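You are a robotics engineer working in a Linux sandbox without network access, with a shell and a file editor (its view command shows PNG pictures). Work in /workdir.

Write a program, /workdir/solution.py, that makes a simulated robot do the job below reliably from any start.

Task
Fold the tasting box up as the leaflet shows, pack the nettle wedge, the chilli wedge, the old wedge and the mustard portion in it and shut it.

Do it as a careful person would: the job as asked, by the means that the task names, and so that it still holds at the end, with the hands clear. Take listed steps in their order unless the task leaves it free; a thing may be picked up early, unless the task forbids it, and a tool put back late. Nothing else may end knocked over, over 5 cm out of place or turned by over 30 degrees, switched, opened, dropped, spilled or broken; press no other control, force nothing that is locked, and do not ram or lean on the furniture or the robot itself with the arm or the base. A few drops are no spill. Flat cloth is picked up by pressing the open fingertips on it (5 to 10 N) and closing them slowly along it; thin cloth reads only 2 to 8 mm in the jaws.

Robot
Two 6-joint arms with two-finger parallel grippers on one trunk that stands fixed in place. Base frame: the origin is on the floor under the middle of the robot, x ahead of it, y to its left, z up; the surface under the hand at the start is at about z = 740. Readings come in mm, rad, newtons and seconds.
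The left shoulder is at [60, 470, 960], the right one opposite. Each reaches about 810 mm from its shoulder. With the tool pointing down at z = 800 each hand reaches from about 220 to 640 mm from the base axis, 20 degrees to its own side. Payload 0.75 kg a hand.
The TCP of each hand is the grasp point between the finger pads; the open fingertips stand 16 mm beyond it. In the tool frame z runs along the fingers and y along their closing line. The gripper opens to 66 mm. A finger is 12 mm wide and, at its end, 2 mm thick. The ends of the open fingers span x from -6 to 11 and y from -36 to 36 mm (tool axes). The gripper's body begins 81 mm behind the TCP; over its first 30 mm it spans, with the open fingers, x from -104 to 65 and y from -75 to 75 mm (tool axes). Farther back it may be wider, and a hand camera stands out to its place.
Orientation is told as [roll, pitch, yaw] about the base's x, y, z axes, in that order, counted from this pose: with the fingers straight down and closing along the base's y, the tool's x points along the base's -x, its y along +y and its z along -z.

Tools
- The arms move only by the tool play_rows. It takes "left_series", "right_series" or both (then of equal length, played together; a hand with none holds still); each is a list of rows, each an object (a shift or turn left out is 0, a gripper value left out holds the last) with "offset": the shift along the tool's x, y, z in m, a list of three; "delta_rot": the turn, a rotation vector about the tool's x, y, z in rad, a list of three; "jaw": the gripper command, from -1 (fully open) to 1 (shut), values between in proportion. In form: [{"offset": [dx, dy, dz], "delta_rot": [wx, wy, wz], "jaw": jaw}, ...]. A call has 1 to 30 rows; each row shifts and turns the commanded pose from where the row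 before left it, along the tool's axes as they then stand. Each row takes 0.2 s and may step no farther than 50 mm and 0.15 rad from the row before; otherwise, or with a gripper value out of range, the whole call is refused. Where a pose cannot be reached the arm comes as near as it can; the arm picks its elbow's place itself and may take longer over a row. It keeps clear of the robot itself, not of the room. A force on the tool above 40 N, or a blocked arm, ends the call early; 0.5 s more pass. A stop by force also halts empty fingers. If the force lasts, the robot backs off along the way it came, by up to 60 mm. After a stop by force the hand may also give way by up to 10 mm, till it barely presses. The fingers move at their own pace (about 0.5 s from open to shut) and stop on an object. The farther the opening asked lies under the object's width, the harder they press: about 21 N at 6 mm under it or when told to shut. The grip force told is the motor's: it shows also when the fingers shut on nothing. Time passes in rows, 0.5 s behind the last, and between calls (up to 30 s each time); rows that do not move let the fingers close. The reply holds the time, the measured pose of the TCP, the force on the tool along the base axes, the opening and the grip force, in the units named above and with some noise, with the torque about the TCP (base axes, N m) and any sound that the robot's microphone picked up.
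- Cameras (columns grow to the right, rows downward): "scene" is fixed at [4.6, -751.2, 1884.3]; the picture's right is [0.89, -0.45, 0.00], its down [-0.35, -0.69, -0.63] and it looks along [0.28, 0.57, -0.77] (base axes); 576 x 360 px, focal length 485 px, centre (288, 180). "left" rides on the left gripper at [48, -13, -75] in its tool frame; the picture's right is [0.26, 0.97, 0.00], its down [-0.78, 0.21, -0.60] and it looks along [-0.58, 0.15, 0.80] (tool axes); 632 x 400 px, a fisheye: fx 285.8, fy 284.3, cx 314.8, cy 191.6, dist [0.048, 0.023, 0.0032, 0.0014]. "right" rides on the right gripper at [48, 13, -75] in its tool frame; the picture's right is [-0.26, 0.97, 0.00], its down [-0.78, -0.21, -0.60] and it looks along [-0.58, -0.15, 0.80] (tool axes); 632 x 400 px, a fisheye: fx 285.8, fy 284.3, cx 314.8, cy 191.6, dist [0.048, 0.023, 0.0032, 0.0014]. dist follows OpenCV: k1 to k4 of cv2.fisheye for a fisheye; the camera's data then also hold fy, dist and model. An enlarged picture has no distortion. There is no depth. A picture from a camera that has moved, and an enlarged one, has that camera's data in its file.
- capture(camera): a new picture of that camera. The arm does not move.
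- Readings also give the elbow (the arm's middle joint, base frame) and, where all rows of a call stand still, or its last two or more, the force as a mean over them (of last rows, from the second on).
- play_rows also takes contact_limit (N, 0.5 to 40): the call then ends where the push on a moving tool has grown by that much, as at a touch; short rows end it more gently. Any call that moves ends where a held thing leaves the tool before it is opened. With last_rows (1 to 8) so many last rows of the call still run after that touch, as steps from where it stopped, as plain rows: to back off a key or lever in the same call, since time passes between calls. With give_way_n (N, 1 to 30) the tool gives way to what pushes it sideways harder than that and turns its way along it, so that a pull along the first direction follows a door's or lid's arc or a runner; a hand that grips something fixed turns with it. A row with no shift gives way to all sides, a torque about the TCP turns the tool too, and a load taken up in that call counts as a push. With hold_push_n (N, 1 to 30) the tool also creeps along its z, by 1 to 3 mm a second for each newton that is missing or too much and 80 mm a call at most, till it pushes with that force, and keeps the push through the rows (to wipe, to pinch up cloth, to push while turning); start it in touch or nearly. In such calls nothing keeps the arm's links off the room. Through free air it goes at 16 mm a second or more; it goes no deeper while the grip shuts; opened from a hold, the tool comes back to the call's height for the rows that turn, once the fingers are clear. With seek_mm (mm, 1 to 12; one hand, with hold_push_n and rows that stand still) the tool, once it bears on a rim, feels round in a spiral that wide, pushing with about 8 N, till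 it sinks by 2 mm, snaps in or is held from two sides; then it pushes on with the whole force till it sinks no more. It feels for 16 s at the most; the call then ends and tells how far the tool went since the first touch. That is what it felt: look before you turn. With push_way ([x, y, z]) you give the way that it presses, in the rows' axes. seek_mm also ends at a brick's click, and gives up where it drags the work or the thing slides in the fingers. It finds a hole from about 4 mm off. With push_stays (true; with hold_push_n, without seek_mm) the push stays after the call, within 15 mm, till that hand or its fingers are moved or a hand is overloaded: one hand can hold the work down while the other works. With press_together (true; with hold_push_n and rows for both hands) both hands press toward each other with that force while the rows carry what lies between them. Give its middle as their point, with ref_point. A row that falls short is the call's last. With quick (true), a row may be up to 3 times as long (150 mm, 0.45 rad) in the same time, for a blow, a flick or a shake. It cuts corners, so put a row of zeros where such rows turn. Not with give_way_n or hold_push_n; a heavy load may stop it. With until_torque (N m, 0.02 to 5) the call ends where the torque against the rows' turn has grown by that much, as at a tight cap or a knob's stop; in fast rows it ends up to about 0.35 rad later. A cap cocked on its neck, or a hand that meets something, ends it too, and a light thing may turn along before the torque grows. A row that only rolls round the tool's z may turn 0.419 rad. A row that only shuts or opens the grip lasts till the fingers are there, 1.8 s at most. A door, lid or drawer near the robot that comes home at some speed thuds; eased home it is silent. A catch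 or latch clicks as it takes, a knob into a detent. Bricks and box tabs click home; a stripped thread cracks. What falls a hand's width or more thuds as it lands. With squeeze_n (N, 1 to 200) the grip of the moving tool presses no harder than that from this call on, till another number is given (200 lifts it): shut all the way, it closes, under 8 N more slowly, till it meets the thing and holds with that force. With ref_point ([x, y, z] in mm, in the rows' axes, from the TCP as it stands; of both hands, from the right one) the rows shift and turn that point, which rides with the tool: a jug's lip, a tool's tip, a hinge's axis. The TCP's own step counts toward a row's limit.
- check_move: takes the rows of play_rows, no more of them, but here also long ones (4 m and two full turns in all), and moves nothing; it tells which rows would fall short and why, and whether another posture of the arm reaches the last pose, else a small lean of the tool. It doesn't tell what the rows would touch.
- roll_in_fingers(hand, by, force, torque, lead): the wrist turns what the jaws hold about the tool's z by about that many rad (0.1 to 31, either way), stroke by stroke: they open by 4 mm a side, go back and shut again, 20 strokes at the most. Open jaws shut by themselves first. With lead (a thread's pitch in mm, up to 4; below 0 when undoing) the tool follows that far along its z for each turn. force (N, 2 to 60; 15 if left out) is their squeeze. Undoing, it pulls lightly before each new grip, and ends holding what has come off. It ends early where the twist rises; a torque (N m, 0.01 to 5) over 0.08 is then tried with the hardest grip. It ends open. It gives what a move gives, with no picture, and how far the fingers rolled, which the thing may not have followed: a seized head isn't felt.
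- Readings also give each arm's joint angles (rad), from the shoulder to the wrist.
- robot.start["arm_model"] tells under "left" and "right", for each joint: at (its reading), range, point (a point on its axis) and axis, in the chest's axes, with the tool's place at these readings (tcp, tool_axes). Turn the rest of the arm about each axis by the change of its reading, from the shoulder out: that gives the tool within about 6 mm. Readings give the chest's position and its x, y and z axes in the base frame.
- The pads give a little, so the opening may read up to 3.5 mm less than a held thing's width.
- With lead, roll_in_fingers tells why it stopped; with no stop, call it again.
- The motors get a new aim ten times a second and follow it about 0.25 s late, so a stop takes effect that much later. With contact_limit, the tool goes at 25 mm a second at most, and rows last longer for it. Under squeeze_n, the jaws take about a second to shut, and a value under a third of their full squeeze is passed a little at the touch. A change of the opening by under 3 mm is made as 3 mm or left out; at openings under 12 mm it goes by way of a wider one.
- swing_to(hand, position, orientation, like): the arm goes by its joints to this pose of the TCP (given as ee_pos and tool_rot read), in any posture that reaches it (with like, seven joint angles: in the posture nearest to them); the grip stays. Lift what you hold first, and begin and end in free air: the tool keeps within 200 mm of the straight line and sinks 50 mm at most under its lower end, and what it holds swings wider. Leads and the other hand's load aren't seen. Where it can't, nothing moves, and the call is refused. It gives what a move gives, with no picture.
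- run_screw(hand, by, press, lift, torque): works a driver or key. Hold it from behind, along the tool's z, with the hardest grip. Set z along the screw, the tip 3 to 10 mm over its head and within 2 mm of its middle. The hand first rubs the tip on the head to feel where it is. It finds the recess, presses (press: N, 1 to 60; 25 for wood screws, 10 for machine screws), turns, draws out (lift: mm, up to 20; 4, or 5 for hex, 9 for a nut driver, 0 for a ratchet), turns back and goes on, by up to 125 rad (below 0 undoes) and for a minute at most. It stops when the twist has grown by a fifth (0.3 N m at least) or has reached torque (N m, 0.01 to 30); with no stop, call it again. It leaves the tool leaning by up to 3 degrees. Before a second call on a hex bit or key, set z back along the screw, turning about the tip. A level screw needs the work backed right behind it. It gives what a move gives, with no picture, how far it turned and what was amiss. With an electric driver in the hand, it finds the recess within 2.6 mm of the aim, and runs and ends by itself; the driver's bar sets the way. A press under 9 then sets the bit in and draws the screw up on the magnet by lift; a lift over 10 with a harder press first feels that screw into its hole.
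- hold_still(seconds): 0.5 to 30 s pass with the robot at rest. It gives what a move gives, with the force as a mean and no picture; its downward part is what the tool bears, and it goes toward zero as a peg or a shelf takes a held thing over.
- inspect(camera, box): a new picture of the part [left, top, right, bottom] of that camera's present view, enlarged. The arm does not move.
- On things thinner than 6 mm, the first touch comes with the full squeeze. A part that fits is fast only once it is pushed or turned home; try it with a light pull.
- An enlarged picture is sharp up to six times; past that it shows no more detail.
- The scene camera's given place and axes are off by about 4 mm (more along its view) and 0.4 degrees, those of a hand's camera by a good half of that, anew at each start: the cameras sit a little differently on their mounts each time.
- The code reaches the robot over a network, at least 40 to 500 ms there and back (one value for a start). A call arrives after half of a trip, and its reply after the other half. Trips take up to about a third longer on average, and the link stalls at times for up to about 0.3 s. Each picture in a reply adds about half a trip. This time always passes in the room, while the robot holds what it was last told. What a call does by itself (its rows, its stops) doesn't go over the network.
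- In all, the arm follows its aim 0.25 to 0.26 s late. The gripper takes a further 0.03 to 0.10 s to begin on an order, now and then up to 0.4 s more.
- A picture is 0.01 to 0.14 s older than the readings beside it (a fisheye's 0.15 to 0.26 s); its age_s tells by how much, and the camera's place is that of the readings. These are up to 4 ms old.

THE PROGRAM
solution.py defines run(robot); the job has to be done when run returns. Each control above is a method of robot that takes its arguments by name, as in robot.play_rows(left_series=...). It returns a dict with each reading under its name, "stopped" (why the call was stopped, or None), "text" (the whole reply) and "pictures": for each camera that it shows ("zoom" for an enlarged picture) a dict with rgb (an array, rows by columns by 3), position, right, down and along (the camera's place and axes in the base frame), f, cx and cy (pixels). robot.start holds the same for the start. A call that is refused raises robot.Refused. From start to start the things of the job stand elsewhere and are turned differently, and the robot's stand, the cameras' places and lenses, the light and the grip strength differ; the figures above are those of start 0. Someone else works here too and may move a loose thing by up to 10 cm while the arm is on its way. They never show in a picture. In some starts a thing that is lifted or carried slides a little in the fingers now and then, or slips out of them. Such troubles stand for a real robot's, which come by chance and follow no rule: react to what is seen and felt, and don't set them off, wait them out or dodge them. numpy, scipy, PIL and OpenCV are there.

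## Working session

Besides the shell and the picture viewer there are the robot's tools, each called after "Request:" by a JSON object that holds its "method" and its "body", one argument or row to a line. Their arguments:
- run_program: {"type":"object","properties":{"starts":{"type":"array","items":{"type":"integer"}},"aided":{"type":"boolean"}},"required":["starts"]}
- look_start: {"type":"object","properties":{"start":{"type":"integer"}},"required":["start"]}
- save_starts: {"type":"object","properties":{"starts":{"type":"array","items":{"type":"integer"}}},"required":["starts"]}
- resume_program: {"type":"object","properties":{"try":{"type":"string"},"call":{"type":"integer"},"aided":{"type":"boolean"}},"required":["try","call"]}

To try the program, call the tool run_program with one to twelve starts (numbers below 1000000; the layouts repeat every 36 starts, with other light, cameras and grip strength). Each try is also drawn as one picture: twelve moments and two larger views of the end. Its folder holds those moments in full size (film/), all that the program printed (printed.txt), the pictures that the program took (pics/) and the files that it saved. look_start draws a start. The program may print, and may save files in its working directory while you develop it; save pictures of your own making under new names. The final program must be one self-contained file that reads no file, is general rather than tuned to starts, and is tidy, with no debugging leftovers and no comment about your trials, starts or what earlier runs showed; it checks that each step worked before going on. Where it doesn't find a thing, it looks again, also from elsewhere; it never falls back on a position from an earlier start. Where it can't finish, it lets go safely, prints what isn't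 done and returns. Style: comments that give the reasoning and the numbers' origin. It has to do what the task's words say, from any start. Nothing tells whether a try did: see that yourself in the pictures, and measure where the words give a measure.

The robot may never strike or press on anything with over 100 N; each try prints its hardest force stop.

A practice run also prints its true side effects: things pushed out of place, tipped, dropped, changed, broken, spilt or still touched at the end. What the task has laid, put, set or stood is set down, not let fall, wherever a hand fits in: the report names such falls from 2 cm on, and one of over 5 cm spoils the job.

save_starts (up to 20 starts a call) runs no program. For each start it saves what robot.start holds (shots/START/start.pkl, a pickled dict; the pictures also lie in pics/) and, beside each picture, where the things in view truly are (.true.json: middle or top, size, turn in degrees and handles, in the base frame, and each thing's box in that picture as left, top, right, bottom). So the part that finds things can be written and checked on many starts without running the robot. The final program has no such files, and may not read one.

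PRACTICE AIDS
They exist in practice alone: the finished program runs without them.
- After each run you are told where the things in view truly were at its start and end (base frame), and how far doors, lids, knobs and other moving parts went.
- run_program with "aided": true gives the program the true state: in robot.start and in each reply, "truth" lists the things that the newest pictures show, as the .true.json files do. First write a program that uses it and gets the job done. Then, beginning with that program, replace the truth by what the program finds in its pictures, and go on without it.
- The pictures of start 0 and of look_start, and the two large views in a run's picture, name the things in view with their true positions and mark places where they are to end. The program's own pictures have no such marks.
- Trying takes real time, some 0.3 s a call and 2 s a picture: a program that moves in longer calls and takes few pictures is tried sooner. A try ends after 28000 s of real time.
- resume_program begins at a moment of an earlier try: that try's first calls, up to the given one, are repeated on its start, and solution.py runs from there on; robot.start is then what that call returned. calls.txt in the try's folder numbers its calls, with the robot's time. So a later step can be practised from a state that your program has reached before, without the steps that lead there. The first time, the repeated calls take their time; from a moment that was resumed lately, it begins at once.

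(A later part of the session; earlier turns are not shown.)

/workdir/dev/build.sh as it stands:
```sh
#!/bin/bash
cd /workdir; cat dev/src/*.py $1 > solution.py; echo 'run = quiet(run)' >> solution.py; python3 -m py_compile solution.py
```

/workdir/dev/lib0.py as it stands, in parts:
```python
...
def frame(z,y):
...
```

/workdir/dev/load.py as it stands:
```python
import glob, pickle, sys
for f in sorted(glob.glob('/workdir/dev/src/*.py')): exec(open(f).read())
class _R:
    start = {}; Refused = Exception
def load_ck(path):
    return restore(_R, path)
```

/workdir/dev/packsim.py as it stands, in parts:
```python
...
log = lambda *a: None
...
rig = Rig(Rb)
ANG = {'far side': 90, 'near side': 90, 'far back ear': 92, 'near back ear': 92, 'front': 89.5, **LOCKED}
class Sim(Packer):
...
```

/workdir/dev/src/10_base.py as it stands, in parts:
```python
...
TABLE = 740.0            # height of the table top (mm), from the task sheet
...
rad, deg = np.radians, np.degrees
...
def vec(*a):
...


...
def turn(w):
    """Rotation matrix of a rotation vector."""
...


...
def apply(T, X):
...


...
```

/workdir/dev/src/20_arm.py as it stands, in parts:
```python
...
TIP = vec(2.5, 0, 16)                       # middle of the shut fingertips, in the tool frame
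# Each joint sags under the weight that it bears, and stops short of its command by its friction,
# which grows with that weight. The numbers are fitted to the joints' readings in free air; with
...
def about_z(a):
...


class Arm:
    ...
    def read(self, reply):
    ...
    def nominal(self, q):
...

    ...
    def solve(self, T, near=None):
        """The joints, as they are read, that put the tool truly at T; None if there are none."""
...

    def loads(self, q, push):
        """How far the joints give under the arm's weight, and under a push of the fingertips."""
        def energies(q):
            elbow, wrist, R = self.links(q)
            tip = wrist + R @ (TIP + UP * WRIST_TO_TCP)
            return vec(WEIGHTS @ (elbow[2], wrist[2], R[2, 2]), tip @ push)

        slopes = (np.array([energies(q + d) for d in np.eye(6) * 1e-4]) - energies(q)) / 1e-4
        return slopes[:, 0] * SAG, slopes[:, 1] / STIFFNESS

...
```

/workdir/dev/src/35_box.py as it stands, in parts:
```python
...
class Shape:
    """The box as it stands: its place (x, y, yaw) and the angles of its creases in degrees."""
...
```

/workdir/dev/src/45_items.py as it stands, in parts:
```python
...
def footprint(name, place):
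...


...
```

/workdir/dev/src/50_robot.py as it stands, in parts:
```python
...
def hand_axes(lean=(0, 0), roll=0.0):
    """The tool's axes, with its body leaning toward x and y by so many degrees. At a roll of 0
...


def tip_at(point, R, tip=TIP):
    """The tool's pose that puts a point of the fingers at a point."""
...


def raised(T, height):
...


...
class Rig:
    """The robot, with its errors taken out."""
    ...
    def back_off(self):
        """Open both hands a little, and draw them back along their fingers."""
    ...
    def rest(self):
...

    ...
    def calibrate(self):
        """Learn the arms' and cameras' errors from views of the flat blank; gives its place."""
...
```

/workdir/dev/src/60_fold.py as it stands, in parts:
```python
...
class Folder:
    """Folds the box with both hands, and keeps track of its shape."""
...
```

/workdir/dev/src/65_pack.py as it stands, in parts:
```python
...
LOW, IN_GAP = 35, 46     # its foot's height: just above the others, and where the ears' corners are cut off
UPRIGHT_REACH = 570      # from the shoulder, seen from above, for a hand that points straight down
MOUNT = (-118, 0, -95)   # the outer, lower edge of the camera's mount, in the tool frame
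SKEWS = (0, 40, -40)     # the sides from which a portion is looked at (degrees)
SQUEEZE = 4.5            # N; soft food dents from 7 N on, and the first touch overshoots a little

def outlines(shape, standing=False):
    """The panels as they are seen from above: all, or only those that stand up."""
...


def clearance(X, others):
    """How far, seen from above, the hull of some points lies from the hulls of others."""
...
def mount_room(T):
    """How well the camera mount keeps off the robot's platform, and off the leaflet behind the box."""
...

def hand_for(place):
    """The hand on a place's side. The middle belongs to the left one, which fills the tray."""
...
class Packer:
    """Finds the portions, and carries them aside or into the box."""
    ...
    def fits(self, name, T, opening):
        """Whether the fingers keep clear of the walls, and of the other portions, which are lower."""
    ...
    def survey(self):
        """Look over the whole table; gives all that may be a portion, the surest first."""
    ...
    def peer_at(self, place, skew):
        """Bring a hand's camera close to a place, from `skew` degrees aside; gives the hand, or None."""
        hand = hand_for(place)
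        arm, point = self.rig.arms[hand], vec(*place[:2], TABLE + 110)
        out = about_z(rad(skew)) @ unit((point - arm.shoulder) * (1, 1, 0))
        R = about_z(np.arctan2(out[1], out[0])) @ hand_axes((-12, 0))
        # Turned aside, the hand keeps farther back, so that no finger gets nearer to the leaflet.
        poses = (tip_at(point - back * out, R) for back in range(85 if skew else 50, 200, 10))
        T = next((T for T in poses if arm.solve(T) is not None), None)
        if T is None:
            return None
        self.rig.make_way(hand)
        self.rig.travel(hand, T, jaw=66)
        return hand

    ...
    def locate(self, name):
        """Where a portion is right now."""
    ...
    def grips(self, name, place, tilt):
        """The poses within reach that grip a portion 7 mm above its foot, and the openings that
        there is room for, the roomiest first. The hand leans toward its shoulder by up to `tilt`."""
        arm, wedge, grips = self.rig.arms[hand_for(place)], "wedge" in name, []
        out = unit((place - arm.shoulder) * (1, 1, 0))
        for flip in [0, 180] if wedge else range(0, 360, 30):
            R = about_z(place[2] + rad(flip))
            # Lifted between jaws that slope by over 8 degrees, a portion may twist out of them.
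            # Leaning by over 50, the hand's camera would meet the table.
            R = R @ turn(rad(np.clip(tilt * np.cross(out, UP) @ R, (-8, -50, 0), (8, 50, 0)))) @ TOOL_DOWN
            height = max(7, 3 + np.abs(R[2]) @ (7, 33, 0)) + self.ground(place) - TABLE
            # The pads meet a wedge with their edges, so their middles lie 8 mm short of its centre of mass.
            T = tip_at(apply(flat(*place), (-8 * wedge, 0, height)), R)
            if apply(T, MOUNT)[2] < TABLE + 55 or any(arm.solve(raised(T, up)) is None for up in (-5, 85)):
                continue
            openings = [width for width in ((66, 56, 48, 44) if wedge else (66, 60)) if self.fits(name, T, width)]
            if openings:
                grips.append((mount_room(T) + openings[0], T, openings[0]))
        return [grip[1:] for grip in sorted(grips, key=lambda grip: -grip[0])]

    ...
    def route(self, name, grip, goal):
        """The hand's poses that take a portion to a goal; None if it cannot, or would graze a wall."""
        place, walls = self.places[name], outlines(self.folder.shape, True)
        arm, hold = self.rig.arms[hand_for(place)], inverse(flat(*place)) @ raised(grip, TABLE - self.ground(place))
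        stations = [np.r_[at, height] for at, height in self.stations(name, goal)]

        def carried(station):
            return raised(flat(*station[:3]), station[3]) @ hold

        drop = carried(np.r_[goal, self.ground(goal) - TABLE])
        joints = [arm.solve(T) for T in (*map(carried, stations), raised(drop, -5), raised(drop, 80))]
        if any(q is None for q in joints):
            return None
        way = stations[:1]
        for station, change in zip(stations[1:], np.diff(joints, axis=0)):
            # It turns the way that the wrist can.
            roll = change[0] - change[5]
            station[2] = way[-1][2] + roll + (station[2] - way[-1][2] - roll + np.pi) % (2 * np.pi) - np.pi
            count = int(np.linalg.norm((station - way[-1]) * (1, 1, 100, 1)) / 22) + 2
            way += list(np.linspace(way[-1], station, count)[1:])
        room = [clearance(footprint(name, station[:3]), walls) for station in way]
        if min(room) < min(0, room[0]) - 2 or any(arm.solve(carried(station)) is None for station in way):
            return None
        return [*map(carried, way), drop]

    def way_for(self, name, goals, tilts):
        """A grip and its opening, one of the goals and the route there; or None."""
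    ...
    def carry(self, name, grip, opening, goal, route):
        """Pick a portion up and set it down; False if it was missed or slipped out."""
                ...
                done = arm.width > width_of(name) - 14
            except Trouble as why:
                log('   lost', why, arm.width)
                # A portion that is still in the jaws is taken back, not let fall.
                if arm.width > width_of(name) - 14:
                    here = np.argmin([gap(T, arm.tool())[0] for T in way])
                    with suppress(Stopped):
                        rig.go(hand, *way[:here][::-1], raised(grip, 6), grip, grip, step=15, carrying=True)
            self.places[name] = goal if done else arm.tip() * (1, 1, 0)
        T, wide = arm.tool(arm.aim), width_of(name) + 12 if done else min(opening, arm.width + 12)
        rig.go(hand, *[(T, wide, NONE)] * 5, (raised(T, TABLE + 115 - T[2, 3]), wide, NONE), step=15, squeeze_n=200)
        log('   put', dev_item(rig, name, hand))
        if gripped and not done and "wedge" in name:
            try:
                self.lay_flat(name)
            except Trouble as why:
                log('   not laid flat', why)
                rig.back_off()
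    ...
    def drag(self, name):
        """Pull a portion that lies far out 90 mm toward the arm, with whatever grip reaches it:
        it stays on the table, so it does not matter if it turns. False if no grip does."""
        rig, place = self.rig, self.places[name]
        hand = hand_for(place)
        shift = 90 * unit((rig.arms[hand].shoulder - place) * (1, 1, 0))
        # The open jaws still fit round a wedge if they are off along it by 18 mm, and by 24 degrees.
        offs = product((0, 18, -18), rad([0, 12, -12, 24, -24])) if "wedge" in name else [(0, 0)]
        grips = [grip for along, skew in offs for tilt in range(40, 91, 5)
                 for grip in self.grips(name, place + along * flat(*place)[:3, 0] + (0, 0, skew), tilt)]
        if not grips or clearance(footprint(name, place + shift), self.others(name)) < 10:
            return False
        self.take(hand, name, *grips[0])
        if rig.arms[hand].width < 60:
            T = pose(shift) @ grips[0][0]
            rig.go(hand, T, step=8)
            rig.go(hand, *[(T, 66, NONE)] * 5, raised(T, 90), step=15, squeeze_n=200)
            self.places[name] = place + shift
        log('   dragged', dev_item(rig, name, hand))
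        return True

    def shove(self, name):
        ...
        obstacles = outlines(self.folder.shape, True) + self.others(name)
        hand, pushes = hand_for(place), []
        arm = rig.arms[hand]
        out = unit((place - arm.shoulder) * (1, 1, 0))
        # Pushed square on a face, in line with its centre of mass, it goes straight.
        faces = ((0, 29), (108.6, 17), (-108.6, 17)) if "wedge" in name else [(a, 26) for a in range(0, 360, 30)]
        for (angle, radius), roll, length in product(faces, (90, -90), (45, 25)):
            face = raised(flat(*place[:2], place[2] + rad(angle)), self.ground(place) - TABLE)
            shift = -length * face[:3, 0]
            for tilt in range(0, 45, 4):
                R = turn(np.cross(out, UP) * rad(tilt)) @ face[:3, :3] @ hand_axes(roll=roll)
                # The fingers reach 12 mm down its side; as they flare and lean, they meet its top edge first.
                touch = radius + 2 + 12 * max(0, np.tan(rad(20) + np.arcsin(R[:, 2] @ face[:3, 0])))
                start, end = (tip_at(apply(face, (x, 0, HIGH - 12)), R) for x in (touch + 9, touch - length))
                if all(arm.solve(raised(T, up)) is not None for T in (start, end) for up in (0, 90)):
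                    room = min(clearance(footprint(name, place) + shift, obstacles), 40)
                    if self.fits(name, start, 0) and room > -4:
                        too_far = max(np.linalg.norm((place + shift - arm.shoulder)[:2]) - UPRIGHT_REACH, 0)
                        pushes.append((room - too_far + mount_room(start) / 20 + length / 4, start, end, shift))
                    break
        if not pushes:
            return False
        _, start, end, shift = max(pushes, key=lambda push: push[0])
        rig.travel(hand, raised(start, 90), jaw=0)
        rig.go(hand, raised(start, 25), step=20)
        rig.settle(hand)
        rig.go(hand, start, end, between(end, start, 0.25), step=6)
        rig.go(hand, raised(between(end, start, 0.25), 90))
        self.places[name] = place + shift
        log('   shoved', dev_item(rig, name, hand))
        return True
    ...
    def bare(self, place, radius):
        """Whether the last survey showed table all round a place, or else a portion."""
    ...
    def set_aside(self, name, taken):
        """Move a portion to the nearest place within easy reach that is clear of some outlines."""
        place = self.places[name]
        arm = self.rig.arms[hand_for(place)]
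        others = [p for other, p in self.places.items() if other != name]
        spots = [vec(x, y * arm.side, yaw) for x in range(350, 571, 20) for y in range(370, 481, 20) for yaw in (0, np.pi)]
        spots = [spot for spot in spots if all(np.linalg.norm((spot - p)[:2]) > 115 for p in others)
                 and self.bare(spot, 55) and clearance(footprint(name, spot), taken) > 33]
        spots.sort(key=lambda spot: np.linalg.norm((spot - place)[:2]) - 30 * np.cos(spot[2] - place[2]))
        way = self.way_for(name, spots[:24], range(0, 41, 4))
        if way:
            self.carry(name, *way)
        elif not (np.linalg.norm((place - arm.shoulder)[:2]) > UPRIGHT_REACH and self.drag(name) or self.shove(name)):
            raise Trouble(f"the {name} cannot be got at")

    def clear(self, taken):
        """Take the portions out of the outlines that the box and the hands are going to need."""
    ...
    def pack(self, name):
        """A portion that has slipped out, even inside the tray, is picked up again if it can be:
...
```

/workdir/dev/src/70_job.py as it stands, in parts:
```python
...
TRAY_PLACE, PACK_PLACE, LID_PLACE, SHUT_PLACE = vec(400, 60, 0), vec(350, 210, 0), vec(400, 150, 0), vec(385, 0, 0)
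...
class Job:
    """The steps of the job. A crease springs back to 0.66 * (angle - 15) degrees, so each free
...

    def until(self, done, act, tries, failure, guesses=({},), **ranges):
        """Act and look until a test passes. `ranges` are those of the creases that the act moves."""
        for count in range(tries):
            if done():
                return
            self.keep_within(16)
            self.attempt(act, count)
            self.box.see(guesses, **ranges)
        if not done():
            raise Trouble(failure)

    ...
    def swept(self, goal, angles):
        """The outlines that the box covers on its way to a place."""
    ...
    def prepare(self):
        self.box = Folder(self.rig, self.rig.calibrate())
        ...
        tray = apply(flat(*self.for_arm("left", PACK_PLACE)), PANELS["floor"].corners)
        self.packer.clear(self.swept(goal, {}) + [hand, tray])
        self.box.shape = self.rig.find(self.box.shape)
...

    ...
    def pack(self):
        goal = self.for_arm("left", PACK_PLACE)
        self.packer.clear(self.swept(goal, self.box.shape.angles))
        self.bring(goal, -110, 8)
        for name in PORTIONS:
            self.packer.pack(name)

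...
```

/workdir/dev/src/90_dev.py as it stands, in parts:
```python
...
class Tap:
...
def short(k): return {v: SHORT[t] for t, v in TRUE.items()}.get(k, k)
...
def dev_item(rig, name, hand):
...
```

```bash
cd /workdir; python3 - <<'E'
import re
def sub(path, old, new):
    s = open(path).read(); assert s.count(old) == 1, (path, old, s.count(old)); open(path, 'w').write(s.replace(old, new))
A, P, J = 'dev/src/20_arm.py', 'dev/src/65_pack.py', 'dev/src/70_job.py'
sub(A, """# Each joint sags under""", """# The outer corners of the open fingers, their rail, the camera and its mount, in the tool frame.
BULK = np.array([(x, side * y, z) for side in (1, -1)
                 for x, y, z in ((2, 36, 16), (22, 75, -73), (-22, 75, -73), (65, 30, -70), (-118, 25, -95))])
# Each joint sags under""")
sub(A, """    def loads(self, q, push):""", '''    def reaches(self, *poses):
        """Whether the tool gets to all these poses without meeting the robot. By check_move, the
        platform ends at x = 170 and z = 840, and the arm's foot is 80 mm in radius."""
        for q in map(self.solve, poses):
            if q is None:
                return False
            X = apply(self.nominal(q), BULK)
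            if (X[X[:, 2] < 845, 0] < 180).any() or np.hypot(*(X - self.shoulder)[:, :2].T).min() < 95:
                return False
        return True

    def loads(self, q, push):''')
sub(P, """UPRIGHT_REACH = 570      # from the shoulder, seen from above, for a hand that points straight down
""", """UPRIGHT_REACH = 570      # from the shoulder, seen from above, for a hand that points straight down
UPRIGHT_FROM = 280       # the least x at which such a hand is clear of the robot, however it is turned
TILTS = [*range(0, 41, 4), *range(-4, -41, -4)]     # toward the shoulder if far out, or else away from it
""")
sub(P, """        R = about_z(np.arctan2(out[1], out[0])) @ hand_axes((-12, 0))
        # Turned aside, the hand keeps farther back, so that no finger gets nearer to the leaflet.
        poses = (tip_at(point - back * out, R) for back in range(85 if skew else 50, 200, 10))
        T = next((T for T in poses if arm.solve(T) is not None), None)
""", """        # Turned aside, the hand keeps farther back, so that no finger gets nearer to the leaflet.
        # Close to the robot there is no room behind a portion: there it looks steeply down.
        poses = (tip_at(point - back * out, about_z(np.arctan2(out[1], out[0])) @ hand_axes((lean, 0)))
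                 for lean, backs in ((-12, range(85 if skew else 50, 200, 10)), (12, range(30, -50, -10)))
                 for back in backs)
        T = next(filter(arm.reaches, poses), None)
""")
sub(P, """            if apply(T, MOUNT)[2] < TABLE + 55 or any(arm.solve(raised(T, up)) is None for up in (-5, 85)):""",
       """            if apply(T, MOUNT)[2] < TABLE + 55 or not arm.reaches(raised(T, -5), raised(T, 85)):""")
sub(P, """        if min(room) < min(0, room[0]) - 2 or any(arm.solve(carried(station)) is None for station in way):""",
       """        if min(room) < min(0, room[0]) - 2 or not arm.reaches(*map(carried, way), drop):""")
sub(P, """        room beside it, or toward the arm if it lies too far out. False if there is no way to.\"\"\"""",
       """        room beside it, or into easy reach if it lies too far or too near. False if there is no way to.\"\"\"""")
sub(P, """            for tilt in range(0, 45, 4):
                R = turn(np.cross""", """            for tilt in TILTS:
                R = turn(np.cross""")
sub(P, """                if all(arm.solve(raised(T, up)) is not None for T in (start, end) for up in (0, 90)):
                    room = min(clearance(footprint(name, place) + shift, obstacles), 40)
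                    if self.fits(name, start, 0) and room > -4:
                        too_far = max(np.linalg.norm((place + shift - arm.shoulder)[:2]) - UPRIGHT_REACH, 0)
                        pushes.append((room - too_far + mount_room(start) / 20 + length / 4, start, end, shift))
""", """                if arm.reaches(start, end, raised(start, 90), raised(end, 90)):
                    room = min(clearance(footprint(name, place) + shift, obstacles), 40)
                    if self.fits(name, start, 0) and room > -4:
                        too_far = np.linalg.norm((place + shift - arm.shoulder)[:2]) - UPRIGHT_REACH
                        awkward = max(too_far, UPRIGHT_FROM - (place + shift)[0], 0)
                        pushes.append((room - awkward + mount_room(start) / 20 + length / 4, start, end, shift))
""")
sub(P, """spots[:24], range(0, 41, 4))""", """spots[:24], TILTS)""")
sub(J, """    def until(self, done, act""", '''    def persist(self, act, *arguments):
        """Do something that looks before it acts, and so can begin anew if a move is cut short."""
        for _ in range(3):
            try:
                return act(*arguments)
            except Stopped as why:
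                log('   STOPPED', why)
                self.rig.back_off()
        return act(*arguments)

    def until(self, done, act''')
sub(J, "        self.packer.clear(self.swept(goal, {}) + [hand, tray])", "        self.persist(self.packer.clear, self.swept(goal, {}) + [hand, tray])")
sub(J, "        self.packer.clear(self.swept(goal, self.box.shape.angles))", "        self.persist(self.packer.clear, self.swept(goal, self.box.shape.angles))")
sub(J, "            self.packer.pack(name)", "            self.persist(self.packer.pack, name)")
E
sed -i 's/^TILTS = \[\*range(0, 41, 4), \*range(-4, -41, -4)\]/TILTS = [*range(0, 45, 4), *range(-4, -41, -4)]/' dev/src/65_pack.py
cat > dev/nearsim.py <<'E'
exec(open('/workdir/dev/packsim.py').read().split("if __name__")[0])
rng = np.random.default_rng(0)
f = Folder(rig, Shape(PACK_PLACE, ANG))
for n in ('mustard portion', 'old wedge'):
  for x in (205, 220, 240, 260, 280):
    for y in (-470, -400, -300):
        row = []
        for a in range(0, 360, 30) if 'wedge' in n else [0, 17]:
            pk = Sim(f); pk.events = []; pk.slips = 0
            pk.places = {n: vec(x, y, rad(a))}
            try:
                for _ in range(5):
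                    pk.set_aside(n, outlines(f.shape))
                    if pk.events[-1][0] == 'c': break
            except Trouble: pk.events.append('X')
            row.append(''.join(e[0] for e in pk.events))
        rig.make_way = lambda h: None
        print(n[:3], x, y, [bool(pk.peer_at(vec(x, y, 0), s)) for s in SKEWS], ' '.join(f'{r:3}' for r in row), flush=True)
E
time python3 dev/nearsim.py; cat dev/final.py
```

```text
mus 205 -470 [True, True, True] c   c  
mus 205 -400 [True, True, True] c   c  
mus 205 -300 [True, True, True] c   c  
mus 220 -470 [True, True, True] c   c  
mus 220 -400 [True, True, True] c   c  
mus 220 -300 [True, True, True] c   c  
mus 240 -470 [True, True, True] c   c  
mus 240 -400 [True, True, True] c   c  
mus 240 -300 [True, True, True] c   c  
mus 260 -470 [True, True, True] c   c  
mus 260 -400 [True, True, True] c   c  
mus 260 -300 [True, True, True] c   c  
mus 280 -470 [True, True, True] c   c  
mus 280 -400 [True, True, True] c   c  
mus 280 -300 [True, True, True] c   c  
old 205 -470 [True, True, True] c   c   SSSX SSSSS SX  c   c   c   SX  SSSSS SSSX c  
old 205 -400 [True, True, True] c   SSSX SSSX SSSSS SX  c   c   c   SX  SSSSS SSX c  
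old 205 -300 [True, True, True] c   SSSX SSSX SSSSS SX  SSSc c   c   SX  SSSSS SSX SSSSSX
old 220 -470 [True, True, True] c   c   c   SSSSS c   c   c   c   c   SSSSS c   c  
old 220 -400 [True, True, True] c   c   c   SSSSS Sc  c   c   c   c   SSSSS SSSSX c  
old 220 -300 [True, True, True] c   c   c   SSSSS SSX c   c   c   c   SSSSS SSSX Sc 
old 240 -470 [True, True, True] c   c   c   SSSSS c   c   c   c   c   SSSSS c   c  
old 240 -400 [True, True, True] c   c   c   SSSSS c   c   c   c   c   SSSSS SSSSSX c  
old 240 -300 [True, True, True] c   c   c   SSSSS Sc  c   c   c   c   SSSSS SSSSSX c  
old 260 -470 [True, True, True] c   c   c   c   c   c   c   c   c   c   c   c  
old 260 -400 [True, True, True] c   c   c   c   c   c   c   c   c   c   c   c  
old 260 -300 [True, True, True] c   c   c   c   c   c   c   c   c   c   c   c  
old 280 -470 [True, True, True] c   c   c   c   c   c   c   c   c   c   c   c  
old 280 -400 [True, True, True] c   c   c   c   c   c   c   c   c   c   c   c  
old 280 -300 [True, True, True] c   c   c   c   c   c   c   c   c   c   c   c  
"""python3 dev/final.py : writes the tidy solution.py (no development hooks) and checks it"""
import glob, re, ast, builtins
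src = ''.join(open(f).read() for f in sorted(glob.glob('/workdir/dev/src/*.py')) if not f.endswith('90_dev.py'))
lines = [l for l in src.split('\n') if not re.match(r'\s*(log|dev_seen|dev_seen2|dev_note|dev_item|dev_lid|snap|checkpoint)\(', l)]
src = '\n'.join(lines)
tree = ast.parse(src)
for h in ast.walk(tree):
    if isinstance(h, ast.ExceptHandler) and h.name and not any(isinstance(n, ast.Name) and n.id == h.name for b in h.body for n in ast.walk(b)):
        lines[h.lineno - 1] = lines[h.lineno - 1].replace(f' as {h.name}', '')
src = '\n'.join(lines); tree = ast.parse(src)
open('/workdir/solution.py', 'w').write(src)
loads = {n.id for n in ast.walk(tree) if isinstance(n, ast.Name) and isinstance(n.ctx, ast.Load)}
attrs = {n.attr for n in ast.walk(tree) if isinstance(n, ast.Attribute) and isinstance(n.ctx, ast.Load)}
stores = {n.id for n in ast.walk(tree) if isinstance(n, ast.Name) and isinstance(n.ctx, ast.Store)}
defs = {n.name for n in ast.walk(tree) if isinstance(n, (ast.FunctionDef, ast.ClassDef))}
args = {n.arg for n in ast.walk(tree) if isinstance(n, ast.arg)} | {h.name for h in ast.walk(tree) if isinstance(h, ast.ExceptHandler)}
imps = {a.asname or a.name for n in ast.walk(tree) if isinstance(n, (ast.Import, ast.ImportFrom)) for a in n.names}
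print('undefined', loads - stores - defs - args - imps - set(dir(builtins)))
print('unused defs', {d for d in defs if d not in loads | attrs and d not in ('__init__', 'run')}, 'unused names', stores - loads - attrs - {'_'}, imps - loads)
print('unused attrs', {n.attr for n in ast.walk(tree) if isinstance(n, ast.Attribute) and isinstance(n.ctx, ast.Store)} - attrs)
for f in ast.walk(tree):
    if isinstance(f, ast.FunctionDef):
        L = {n.id for n in ast.walk(f) if isinstance(n, ast.Name) and isinstance(n.ctx, ast.Load)}
        S = {n.id for n in ast.walk(f) if isinstance(n, ast.Name) and isinstance(n.ctx, ast.Store)} | {a.arg for a in f.args.args}
        if S - L - {'_', 'self'}: print(' ', f.name, f.lineno, S - L - {'_', 'self'})
print(len(lines), 'lines; longest', max(map(len, lines)), [i + 1 for i, l in enumerate(lines) if len(l) > 125])
real	0m55.228s
user	0m54.617s
sys	0m0.089s
```

```bash
cd /workdir; python3 - <<'E'
def sub(path, old, new):
    s = open(path).read(); assert s.count(old) == 1, (path, old, s.count(old)); open(path, 'w').write(s.replace(old, new))
A, P = 'dev/src/20_arm.py', 'dev/src/65_pack.py'
sub(A, "(2, 36, 16), (22, 75, -73)", "(2, 2, 16), (22, 75, -73)")
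sub(A, "The outer corners of the open fingers, their rail,", "The outer corners of the shut fingers, their rail,")
sub(P, "if self.fits(name, start, 0) and room > -4:", "if self.fits(name, start, 0) and room > -4 and (place + shift)[0] > min(place[0], UPRIGHT_FROM):")
sub(P, """                        too_far = np.linalg.norm((place + shift - arm.shoulder)[:2]) - UPRIGHT_REACH
                        awkward = max(too_far, UPRIGHT_FROM - (place + shift)[0], 0)
""", """                        awkward = max(np.linalg.norm((goal - arm.shoulder)[:2]) - UPRIGHT_REACH, UPRIGHT_FROM - goal[0], 0)
""")
sub(P, "(place + shift)[0] > min(place[0], UPRIGHT_FROM)", "goal[0] > min(place[0], UPRIGHT_FROM)")
sub(P, """            shift = -length * face[:3, 0]
""", """            goal = place - length * face[:3, 0]
""")
sub(P, "room = min(clearance(footprint(name, place) + shift, obstacles), 40)", "room = min(clearance(footprint(name, goal), obstacles), 40)")
sub(P, "length / 4, start, end, shift))", "length / 4, start, end, goal))")
sub(P, "_, start, end, shift = max(pushes", "_, start, end, goal = max(pushes")
sub(P, """        self.places[name] = place + shift
        log('   shoved'""", """        self.places[name] = goal
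        log('   shoved'""")
E
sed -i "s/for n in ('mustard portion', 'old wedge')/for n in ('old wedge',)/; s/(205, 220, 240, 260, 280)/(205, 220, 240, 255)/" dev/nearsim.py; grep -n "def footprint" -A12 dev/src/45_items.py; time python3 dev/nearsim.py
```

```text
142:def footprint(name, place):
143-    return apply(flat(*place), WEDGE if "wedge" in name else TUB)
144-
145-
146-def width_of(name):
147-    """What the jaws read on a portion (mm)."""
148-    return 34 if "wedge" in name else 50
old 205 -470 [True, True, True] c   c   SX  SX  c   c   c   c   c   SX  SX  c  
old 205 -400 [True, True, True] c   SX  SX  SX  Sc  c   c   c   c   SX  SX  c  
old 205 -300 [True, True, True] c   c   SX  SX  SSc SSSc c   c   Sc  SX  SX  SX 
old 220 -470 [True, True, True] c   c   c   SX  c   c   c   c   c   SX  c   c  
old 220 -400 [True, True, True] c   c   c   Sc  Sc  c   c   c   c   Sc  Sc  c  
old 220 -300 [True, True, True] c   c   c   Sc  Sc  c   c   c   c   SX  Sc  Sc 
old 240 -470 [True, True, True] c   c   c   Sc  c   c   c   c   c   Sc  c   c  
old 240 -400 [True, True, True] c   c   c   Sc  c   c   c   c   c   Sc  Sc  c  
old 240 -300 [True, True, True] c   c   c   Sc  Sc  c   c   c   c   Sc  Sc  c  
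old 255 -470 [True, True, True] c   c   c   c   c   c   c   c   c   c   c   c  
old 255 -400 [True, True, True] c   c   c   c   c   c   c   c   c   c   c   c  
old 255 -300 [True, True, True] c   c   c   c   c   c   c   c   c   c   c   c  
real	0m23.913s
user	0m23.868s
sys	0m0.121s
```

```bash
cd /workdir; (python3 dev/packsim.py 0 30 > /tmp/ps.txt 2>&1 &) ; python3 dev/farsim.py; sleep 20; cat /tmp/ps.txt; python3 - <<'E'
import pickle,json,glob
t=json.load(open(sorted(glob.glob('/workdir/shots/29/pics/*scene*.true.json')+glob.glob('/workdir/shots/29/*scene*.true.json'))[0]))
print([x['name'] for x in (t if isinstance(t,list) else t.get('things',[]))])
A=pickle.load(open('/workdir/dev/alltruth.pkl','rb'))
for k in range(36):
    a=A[k]
    print(k, [(n[:3],[round(v) for v in a[n]['centre'][:2]]) for n in a if ('wedge' in n or 'mustard' in n) and a[n]['centre'][0]<360])
E
```

```text
580 c   c   c   c   c   c   c   c   c   c   c   c   c   c   c   c   c   c   c   c   c   c   c   c  
620 c   c   c   c   c   c   c   c   c   c   c   c   c   c   c   c   c   c   c   c   c   c   c   c  
660 c   c   c   c   Dc  Dc  Sc  Dc  Dc  c   c   c   c   c   c   c   Dc  Dc  Sc  Dc  Dc  c   c   c  
690 c   c   c   Dc  Dc  SDc SSSSS SSSSS Dc  Dc  c   c   c   c   c   Dc  Dc  SSSSS SSSSS SDc Dc  Dc  c   c  
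710 c   c   c   Dc  Dc  SSSSS SSSSSX SSSSSX Dc  Dc  Dc  c   c   Dc  Dc  Dc  Dc  SSSSSX SSSSSX SSSSS Dc  Dc  c   c  
730 c   Dc  Dc  Dc  SX  SX  SX  SSX SSX Dc  Dc  Dc  Dc  Dc  Dc  Dc  SSX SSX SX  SX  SX  Dc  Dc  c  
745 Dc  Dc  Dc  Dc  SX  SX  SX  SX  SX  SX  SX  Dc  Dc  Dc  SX  SX  SX  SX  SX  SX  SX  Dc  Dc  Dc 
760 Dc  Dc  SX  SX  SX  SX  SX  SX  SX  SX  SX  SX  SX  SX  SX  SX  SX  SX  SX  SX  SX  SX  SX  Dc 
1 ok cn cc slip[-20, -3, 116] SHOVEc cc slip[-26, 6, 132] SHOVEc SHOVEc bump cc co cm 1s
ok 30 of 30
['tasting box', 'nettle wedge', 'tasting box inside', 'chilli wedge', 'old wedge', 'mustard portion', 'tasting box right lid wing', 'tasting box lid', 'tasting box right back ear', 'tasting box back wall', 'tasting box front wall', 'tasting box wall top', 'tasting box left front ear', 'tasting box inner wall', 'tasting box lid flap', 'tasting box left side']
0 [('chi', [288, 472]), ('mus', [281, -340])]
1 []
2 [('mus', [359, -387])]
3 []
4 [('mus', [343, -352])]
5 []
6 [('chi', [300, 385]), ('old', [345, -456])]
7 []
8 []
9 [('mus', [340, -370])]
10 []
11 [('mus', [326, -333])]
12 []
13 []
14 []
15 []
16 [('chi', [323, 316])]
17 [('chi', [359, 374])]
18 []
19 []
20 [('mus', [294, -316])]
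21 [('chi', [322, 412])]
22 []
23 []
24 []
25 [('chi', [331, 430])]
26 []
27 [('chi', [343, 433]), ('mus', [315, -362])]
28 []
29 [('chi', [322, 460]), ('mus', [290, -351])]
30 [('chi', [323, 368]), ('mus', [337, -445])]
31 [('old', [317, -275])]
32 [('chi', [331, 406])]
33 [('chi', [277, 322])]
34 []
35 [('mus', [311, -373])]
```

```bash
cd /workdir; sed "s#exec(open('/workdir/dev/packsim.py').read()#exec(open('/workdir/dev/packsim.py').read().replace(\"exec(open('/workdir/dev/load.py').read())\", \"exec(open('/workdir/dev/load.py').read().replace('dev/src','dev/old/src_122'))\")#" dev/farsim.py > /tmp/farsim_old.py; python3 /tmp/farsim_old.py | sed -n 3,5p; python3 - <<'E'
import pickle,numpy as np
A=pickle.load(open('/workdir/dev/alltruth.pkl','rb'))
ds=[]
for k in range(36):
    for n,a in A[k].items():
        if 'wedge' in n or 'mustard' in n:
            c=np.array(a['centre'][:2]); s=np.array([60,470*np.sign(c[1])]); d=np.linalg.norm(c-s)
            ds.append((round(d),k,n[:3],round((a['yaw']-np.degrees(np.arctan2(*(c-s)[::-1])))%180)))
print(sorted(ds)[::-1][:30])
E
grep -h -E "dragged|shoved" runs/1[01]*/log.txt runs/1[01]*/printed.txt 2>/dev/null | cut -c1-150 | head -40
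```

```text
660 c   c   c   c   Dc  Dc  Sc  Dc  Dc  c   c   c   c   c   c   c   Dc  Dc  Sc  Dc  Dc  c   c   c  
690 c   c   c   Dc  Dc  SDc SSSSS SSSSS Dc  Dc  c   c   c   c   c   Dc  Dc  SSSSS SSSSS SDc Dc  Dc  c   c  
710 c   c   c   Dc  Dc  SSSSS SSSSSX SSSSSX Dc  Dc  Dc  c   c   Dc  Dc  Dc  Dc  SSSSSX SSSSSX SSSSS Dc  Dc  c   c  
[(673, 20, 'chi', 94), (668, 19, 'net', 42), (637, 3, 'mus', 146), (626, 8, 'net', 156), (624, 11, 'old', 113), (622, 2, 'old', 50), (621, 29, 'net', 75), (617, 26, 'old', 154), (614, 23, 'mus', 0), (613, 33, 'old', 91), (613, 7, 'net', 23), (604, 13, 'net', 24), (596, 35, 'net', 126), (591, 18, 'old', 125), (591, 14, 'net', 57), (586, 16, 'old', 107), (584, 19, 'old', 63), (583, 34, 'old', 59), (582, 15, 'old', 144), (579, 12, 'old', 120), (579, 12, 'net', 154), (577, 25, 'net', 135), (577, 4, 'old', 111), (571, 9, 'chi', 163), (567, 17, 'mus', 154), (566, 22, 'old', 35), (561, 33, 'mus', 141), (560, 26, 'chi', 51), (558, 15, 'net', 104), (553, 28, 'old', 117)]
   shoved tip [ 714.1 -385.3  842.7] true [686.0, -378.0, 752.0] y64.0 t0
   shoved tip [ 682.8 -359.2  846. ] true [660.0, -350.0, 752.0] y59.0 t0
   shoved tip [ 664.1 -331.4  843.5] true [643.0, -381.0, 752.0] y61.0 t0
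   shoved tip [ 646.7 -365.4  842.8] true [627.0, -413.0, 752.0] y63.0 t0
   shoved tip [ 627.5 -396.5  841.3] true [611.0, -447.0, 752.0] y64.0 t0
   shoved tip [ 739.3 -385.3  841.3] true [704.0, -375.0, 752.0] y62.0 t0
   shoved tip [ 708.7 -354.9  841.4] true [688.0, -408.0, 752.0] y66.0 t0
   shoved tip [ 683.8 -392.8  841.1] true [661.0, -379.0, 752.0] y58.0 t0
   shoved tip [ 665.1 -360.5  840.4] true [644.0, -411.0, 752.0] y62.0 t0
   shoved tip [ 647.  -393.3  841.5] true [631.0, -443.0, 752.0] y66.0 t0
   shoved tip [ 632.4 -424.4  839.7] true [615.0, -476.0, 752.0] y65.0 t0
   shoved tip [ 761.6 -462.2  841.8] true [718.0, -490.0, 752.0] y-71.0 t0
   shoved tip [ 715.5 -497.9  841.7] true [689.0, -516.0, 752.0] y-61.0 t0
   shoved tip [ 686.8 -526.4  840.9] true [664.0, -547.0, 752.0] y-54.0 t0
   shoved tip [ 670.  -558.3  840.7] true [644.0, -517.0, 752.0] y-56.0 t0
   shoved tip [ 649.8 -525.2  841.9] true [626.0, -485.0, 752.0] y-60.0 t0
   shoved tip [ 745.1 -380.4  841.8] true [703.0, -370.0, 752.0] y75.0 t0
   shoved tip [ 699.  -354.8  841.9] true [673.0, -345.0, 752.0] y62.0 t0
   shoved tip [ 679.2 -325.1  842.1] true [660.0, -377.0, 752.0] y66.0 t0
   shoved tip [ 655.4 -359.7  841. ] true [633.0, -348.0, 752.0] y60.0 t0
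   shoved tip [ 629.  -329.9  841.2] true [610.0, -319.0, 752.0] y57.0 t0
   shoved tip [ 603.7 -301.1  838.4] true [587.0, -287.0, 752.0] y49.0 t0
   shoved tip [ 766.7 -391.7  834.7] true [785.0, -449.0, 752.0] y98.0 t0
   shoved tip [ 774.6 -431.3  835.7] true [804.0, -480.0, 752.0] y110.0 t0
   shoved tip [734.6 394.6 843.3] true [689.0, 407.0, 752.0] y79.0 t0
   dragged tip [597.7 415.2 844.9] true [602.0, 423.0, 752.0] y62.0 t0
```

```bash
cd /workdir; cat > dev/exp/e72.py <<'E'
@guarded
def run(robot):
    tap = Tap(robot); rig = Rig(tap); Rig.watch = False; box = Folder(rig, rig.calibrate()); pk = Packer(box); job = Job(rig)
    pk.places = {name: place for _, name, place in pk.survey()[::-1]}
    for name, spots in (('mustard portion', [(225, -465, 0), (235, -400, 0)]), ('chilli wedge', [(235, 470, 0), (232, 400, 45), (240, 440, 90)])):
        for x, y, a in spots:
            try:
                pk.locate(name)
                goals = [vec(x + dx, y, rad(a + f + da)) for dx in (0, 8, 16) for da in (0, 15, -15) for f in (0, 180)]
                goals = [g for g in goals if pk.bare(g, 30)]
                way = pk.way_for(name, goals, TILTS[::2])
                if not way: print('no way', name, x, y, a, len(goals)); continue
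                pk.carry(name, *way); rig.rest(); print('NEAR', name, way[2], rig.robot.n)
                for _ in range(4):
                    if pk.locate(name)[0] > 330: break
                    job.persist(pk.set_aside, name, outlines(box.shape))
                print('BACK', name, pk.places[name], dev_item(rig, name, hand_for(pk.places[name])))
            except Trouble as why: print('TROUBLE', why); rig.back_off()
        rig.rest()
E
dev/build.sh dev/exp/e72.py; grep -n "def guarded" -A14 dev/src/90_dev.py;  grep -n "def quiet" -A14 dev/src/90_dev.py
```

```text
114:def guarded(f):
115-    def g(robot):
116-        try: f(robot)
117-        except Exception as e: print('EXC', repr(e), [(x.name, x.lineno) for x in traceback.extract_tb(sys.exc_info()[2])][1:])
118-    return g
119-def quiet(f):
120-    """prints go to log.txt, so that the tool's reply stays short"""
121-    def g(robot):
122-        out = sys.stdout; sys.stdout = open('log.txt', 'w', buffering=1)
123-        try: guarded(f)(robot)
124-        finally: sys.stdout = out
125-        print(open('log.txt').read()[-200:].split('\n', 1)[-1])
126-    return g
127-log = print
128-def short(k): return {v: SHORT[t] for t, v in TRUE.items()}.get(k, k)
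119:def quiet(f):
120-    """prints go to log.txt, so that the tool's reply stays short"""
121-    def g(robot):
122-        out = sys.stdout; sys.stdout = open('log.txt', 'w', buffering=1)
123-        try: guarded(f)(robot)
124-        finally: sys.stdout = out
125-        print(open('log.txt').read()[-200:].split('\n', 1)[-1])
126-    return g
127-log = print
128-def short(k): return {v: SHORT[t] for t, v in TRUE.items()}.get(k, k)
129-def dev_seen(f, views, shape, ranges):
130-    rig = f.rig; t = true_angles(rig); n = rig.robot.n
131-    print(f'SEE {n} {shape.values([])} n{shape.support}', ' '.join(f"{short(k)}={a:.0f}" + (f"({t[k]:.0f})" if k in t else '') for k, a in shape.angles.items() if k not in f.fixed), tr(rig)[:32] if t else '')
132-    pickle.dump(dict(views=[(v.lens, v.T, cv2.imencode('.png', np.clip(v.raw, 0, 255).astype('u1'))[1]) for v in views], before=(f.shape.place, f.shape.angles), after=(shape.place, shape.angles), ranges=ranges, fixed=list(f.fixed), truth=t), open(f'see_{n:04d}.pkl', 'wb'))
133-def dev_seen2(rig, name, views, place, ground, found):
```

Request:
{"method": "run_program", "body": {
  "starts": [0,29],
  "aided": true
}}

```text
start 0: the program ran to its end; ended at 492 s after 269 calls; force stops 0; side effects: none; picture: runs/124_start0/film.png
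truly, at the start (base frame, mm): tasting box middle [350.0, 127.0, 741.0], turned -164.0 degrees; nettle wedge middle [540.0, 332.0, 752.0], turned -100.0 degrees; tasting box inside top [351.0, 126.0, 743.0], turned -164.0 degrees; chilli wedge middle [288.0, 472.0, 752.0], turned -60.0 degrees; old wedge middle [564.0, -279.0, 752.0], turned -173.0 degrees; mustard portion middle [281.0, -340.0, 752.0], turned -65.0 degrees; tasting box right lid wing middle [316.0, -138.0, 741.0], turned to 0.0 degrees (shut 90.0, open 0.0); tasting box lid middle [419.0, -104.0, 741.0], turned to 0.0 degrees (shut 90.0, open 0.0); tasting box right back ear middle [272.0, -24.0, 741.0], turned to 0.0 degrees (shut 90.0, open 0.0); tasting box back wall middle [385.0, 9.0, 741.0], turned to -0.0 degrees (shut 90.0, open 0.0); tasting box front wall middle [316.0, 245.0, 741.0], turned to -0.0 degrees (shut 90.0, open 0.0); tasting box wall top middle [307.0, 274.0, 741.0], turned to -0.0 degrees (shut 90.0, open 0.0); tasting box left front ear middle [429.0, 278.0, 741.0], turned to -0.0 degrees (shut 90.0, open 0.0); tasting box inner wall middle [299.0, 302.0, 741.0], turned to 0.0 degrees (shut 90.0, open 0.0); tasting box left side middle [464.0, 161.0, 741.0], turned to 0.0 degrees (shut 90.0, open 0.0); tasting box lid flap middle [451.0, -213.0, 741.0], turned to 0.0 degrees (shut 90.0, open 0.0)
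truly, at the end (base frame, mm): tasting box middle [350.0, 127.0, 741.0], turned -164.0 degrees; nettle wedge middle [540.0, 332.0, 752.0], turned -100.0 degrees; tasting box inside top [351.0, 126.0, 743.0], turned -164.0 degrees; chilli wedge middle [342.0, 448.0, 752.0], turned -3.0 degrees; old wedge middle [564.0, -279.0, 752.0], turned -173.0 degrees; mustard portion middle [352.0, -413.0, 752.0], turned -63.0 degrees; tasting box inner wall middle [299.0, 302.0, 741.0], turned to 0.0 degrees (shut 90.0, open 0.0); tasting box wall top middle [307.0, 274.0, 741.0], turned to -0.0 degrees (shut 90.0, open 0.0); tasting box left front ear middle [429.0, 278.0, 741.0], turned to -0.0 degrees (shut 90.0, open 0.0); tasting box front wall middle [316.0, 245.0, 741.0], turned to -0.0 degrees (shut 90.0, open 0.0); tasting box lid flap middle [451.0, -213.0, 741.0], turned to 0.0 degrees (shut 90.0, open 0.0); tasting box right front ear middle [203.0, 211.0, 741.0], turned to -0.0 degrees (shut 90.0, open 0.0); tasting box right lid wing middle [316.0, -138.0, 741.0], turned to 0.0 degrees (shut 90.0, open 0.0); tasting box left side middle [464.0, 161.0, 741.0], turned to 0.0 degrees (shut 90.0, open 0.0); tasting box lid middle [419.0, -104.0, 741.0], turned to 0.0 degrees (shut 90.0, open 0.0); tasting box right side middle [237.0, 94.0, 741.0], turned to 0.0 degrees (shut 90.0, open 0.0)
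truly, parts that move: tasting box right lid wing turns from 90 (shut) to 0 (open) degrees: 0 at the start, 0 to 0 on the way, 0 at the end; tasting box lid turns from 90 (shut) to 0 (open) degrees: 0 at the start, 0 to 0 on the way, 0 at the end; tasting box right back ear turns from 90 (shut) to 0 (open) degrees: 0 at the start, 0 to 0 on the way, 0 at the end; tasting box back wall turns from 90 (shut) to 0 (open) degrees: -0 at the start, -0 to -0 on the way, -0 at the end; tasting box front wall turns from 90 (shut) to 0 (open) degrees: -0 at the start, -0 to -0 on the way, -0 at the end; tasting box wall top turns from 90 (shut) to 0 (open) degrees: -0 at the start, -0 to -0 on the way, -0 at the end; tasting box left front ear turns from 90 (shut) to 0 (open) degrees: -0 at the start, -0 to -0 on the way, -0 at the end; tasting box inner wall turns from 90 (shut) to 0 (open) degrees: 0 at the start, 0 to 0 on the way, 0 at the end
   look chilli wedge [350. 450.] [(0.74, 'chi', [350.0, 450.0, -3.0])]
BACK chilli wedge [350.5 449.5  -0.1] tip [301.8 453.4 849.2] true [342.0, 448.0, 752.0] y-3.0 t0

start 29: the program ran to its end; ended at 563 s after 283 calls; force stops 0; side effects: none; picture: runs/124_start29/film.png
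truly, at the start (base frame, mm): tasting box middle [384.0, 142.0, 741.0], turned -169.0 degrees; nettle wedge middle [661.0, 315.0, 752.0], turned 61.0 degrees; tasting box inside top [384.0, 140.0, 743.0], turned -169.0 degrees; chilli wedge middle [322.0, 460.0, 752.0], turned -44.0 degrees; old wedge middle [563.0, -494.0, 752.0], turned 117.0 degrees; mustard portion middle [290.0, -351.0, 752.0], turned 29.0 degrees; tasting box right lid wing middle [327.0, -120.0, 741.0], turned to 0.0 degrees (shut 90.0, open 0.0); tasting box lid middle [432.0, -95.0, 741.0], turned to 0.0 degrees (shut 90.0, open 0.0); tasting box right back ear middle [293.0, -2.0, 741.0], turned to 0.0 degrees (shut 90.0, open 0.0); tasting box back wall middle [408.0, 21.0, 741.0], turned to -0.0 degrees (shut 90.0, open 0.0); tasting box front wall middle [359.0, 262.0, 741.0], turned to -0.0 degrees (shut 90.0, open 0.0); tasting box wall top middle [353.0, 292.0, 741.0], turned to -0.0 degrees (shut 90.0, open 0.0); tasting box left front ear middle [475.0, 285.0, 741.0], turned to -0.0 degrees (shut 90.0, open 0.0); tasting box inner wall middle [347.0, 321.0, 741.0], turned to -0.0 degrees (shut 90.0, open 0.0); tasting box lid flap middle [454.0, -206.0, 741.0], turned to 0.0 degrees (shut 90.0, open 0.0); tasting box left side middle [500.0, 165.0, 741.0], turned to 0.0 degrees (shut 90.0, open 0.0)
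truly, at the end (base frame, mm): tasting box middle [384.0, 142.0, 741.0], turned -169.0 degrees; nettle wedge middle [661.0, 315.0, 752.0], turned 61.0 degrees; chilli wedge middle [341.0, 413.0, 752.0], turned 156.0 degrees; old wedge middle [563.0, -494.0, 752.0], turned 117.0 degrees; mustard portion middle [356.0, -369.0, 752.0], turned 29.0 degrees; tasting box inner wall middle [347.0, 321.0, 741.0], turned to -0.0 degrees (shut 90.0, open 0.0); tasting box wall top middle [353.0, 292.0, 741.0], turned to -0.0 degrees (shut 90.0, open 0.0); tasting box front wall middle [359.0, 262.0, 741.0], turned to -0.0 degrees (shut 90.0, open 0.0); tasting box left front ear middle [475.0, 285.0, 741.0], turned to -0.0 degrees (shut 90.0, open 0.0); tasting box right front ear middle [244.0, 238.0, 741.0], turned to -0.0 degrees (shut 90.0, open 0.0); tasting box lid flap middle [454.0, -206.0, 741.0], turned to 0.0 degrees (shut 90.0, open 0.0); tasting box right lid wing middle [327.0, -120.0, 741.0], turned to 0.0 degrees (shut 90.0, open 0.0); tasting box left side middle [500.0, 165.0, 741.0], turned to 0.0 degrees (shut 90.0, open 0.0); tasting box right side middle [268.0, 118.0, 741.0], turned to 0.0 degrees (shut 90.0, open 0.0); tasting box lid middle [432.0, -95.0, 741.0], turned to 0.0 degrees (shut 90.0, open 0.0); tasting box left lid wing middle [538.0, -77.0, 741.0], turned to 0.0 degrees (shut 90.0, open 0.0)
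truly, parts that move: tasting box right lid wing turns from 90 (shut) to 0 (open) degrees: 0 at the start, 0 to 0 on the way, 0 at the end; tasting box lid turns from 90 (shut) to 0 (open) degrees: 0 at the start, 0 to 0 on the way, 0 at the end; tasting box right back ear turns from 90 (shut) to 0 (open) degrees: 0 at the start, 0 to 0 on the way, 0 at the end; tasting box back wall turns from 90 (shut) to 0 (open) degrees: -0 at the start, -0 to -0 on the way, -0 at the end; tasting box front wall turns from 90 (shut) to 0 (open) degrees: -0 at the start, -0 to -0 on the way, -0 at the end; tasting box wall top turns from 90 (shut) to 0 (open) degrees: -0 at the start, -0 to -0 on the way, -0 at the end; tasting box left front ear turns from 90 (shut) to 0 (open) degrees: -0 at the start, -0 to -0 on the way, -0 at the end; tasting box inner wall turns from 90 (shut) to 0 (open) degrees: -0 at the start, -0 to -0 on the way, -0 at the end
   look chilli wedge [304.9 419.3] [(0.79, 'chi', [335.0, 413.0, 155.0])]
BACK chilli wedge [334.9 412.8   2.7] tip [255.9 430.1 850.7] true [341.0, 413.0, 752.0] y156.0 t0
```

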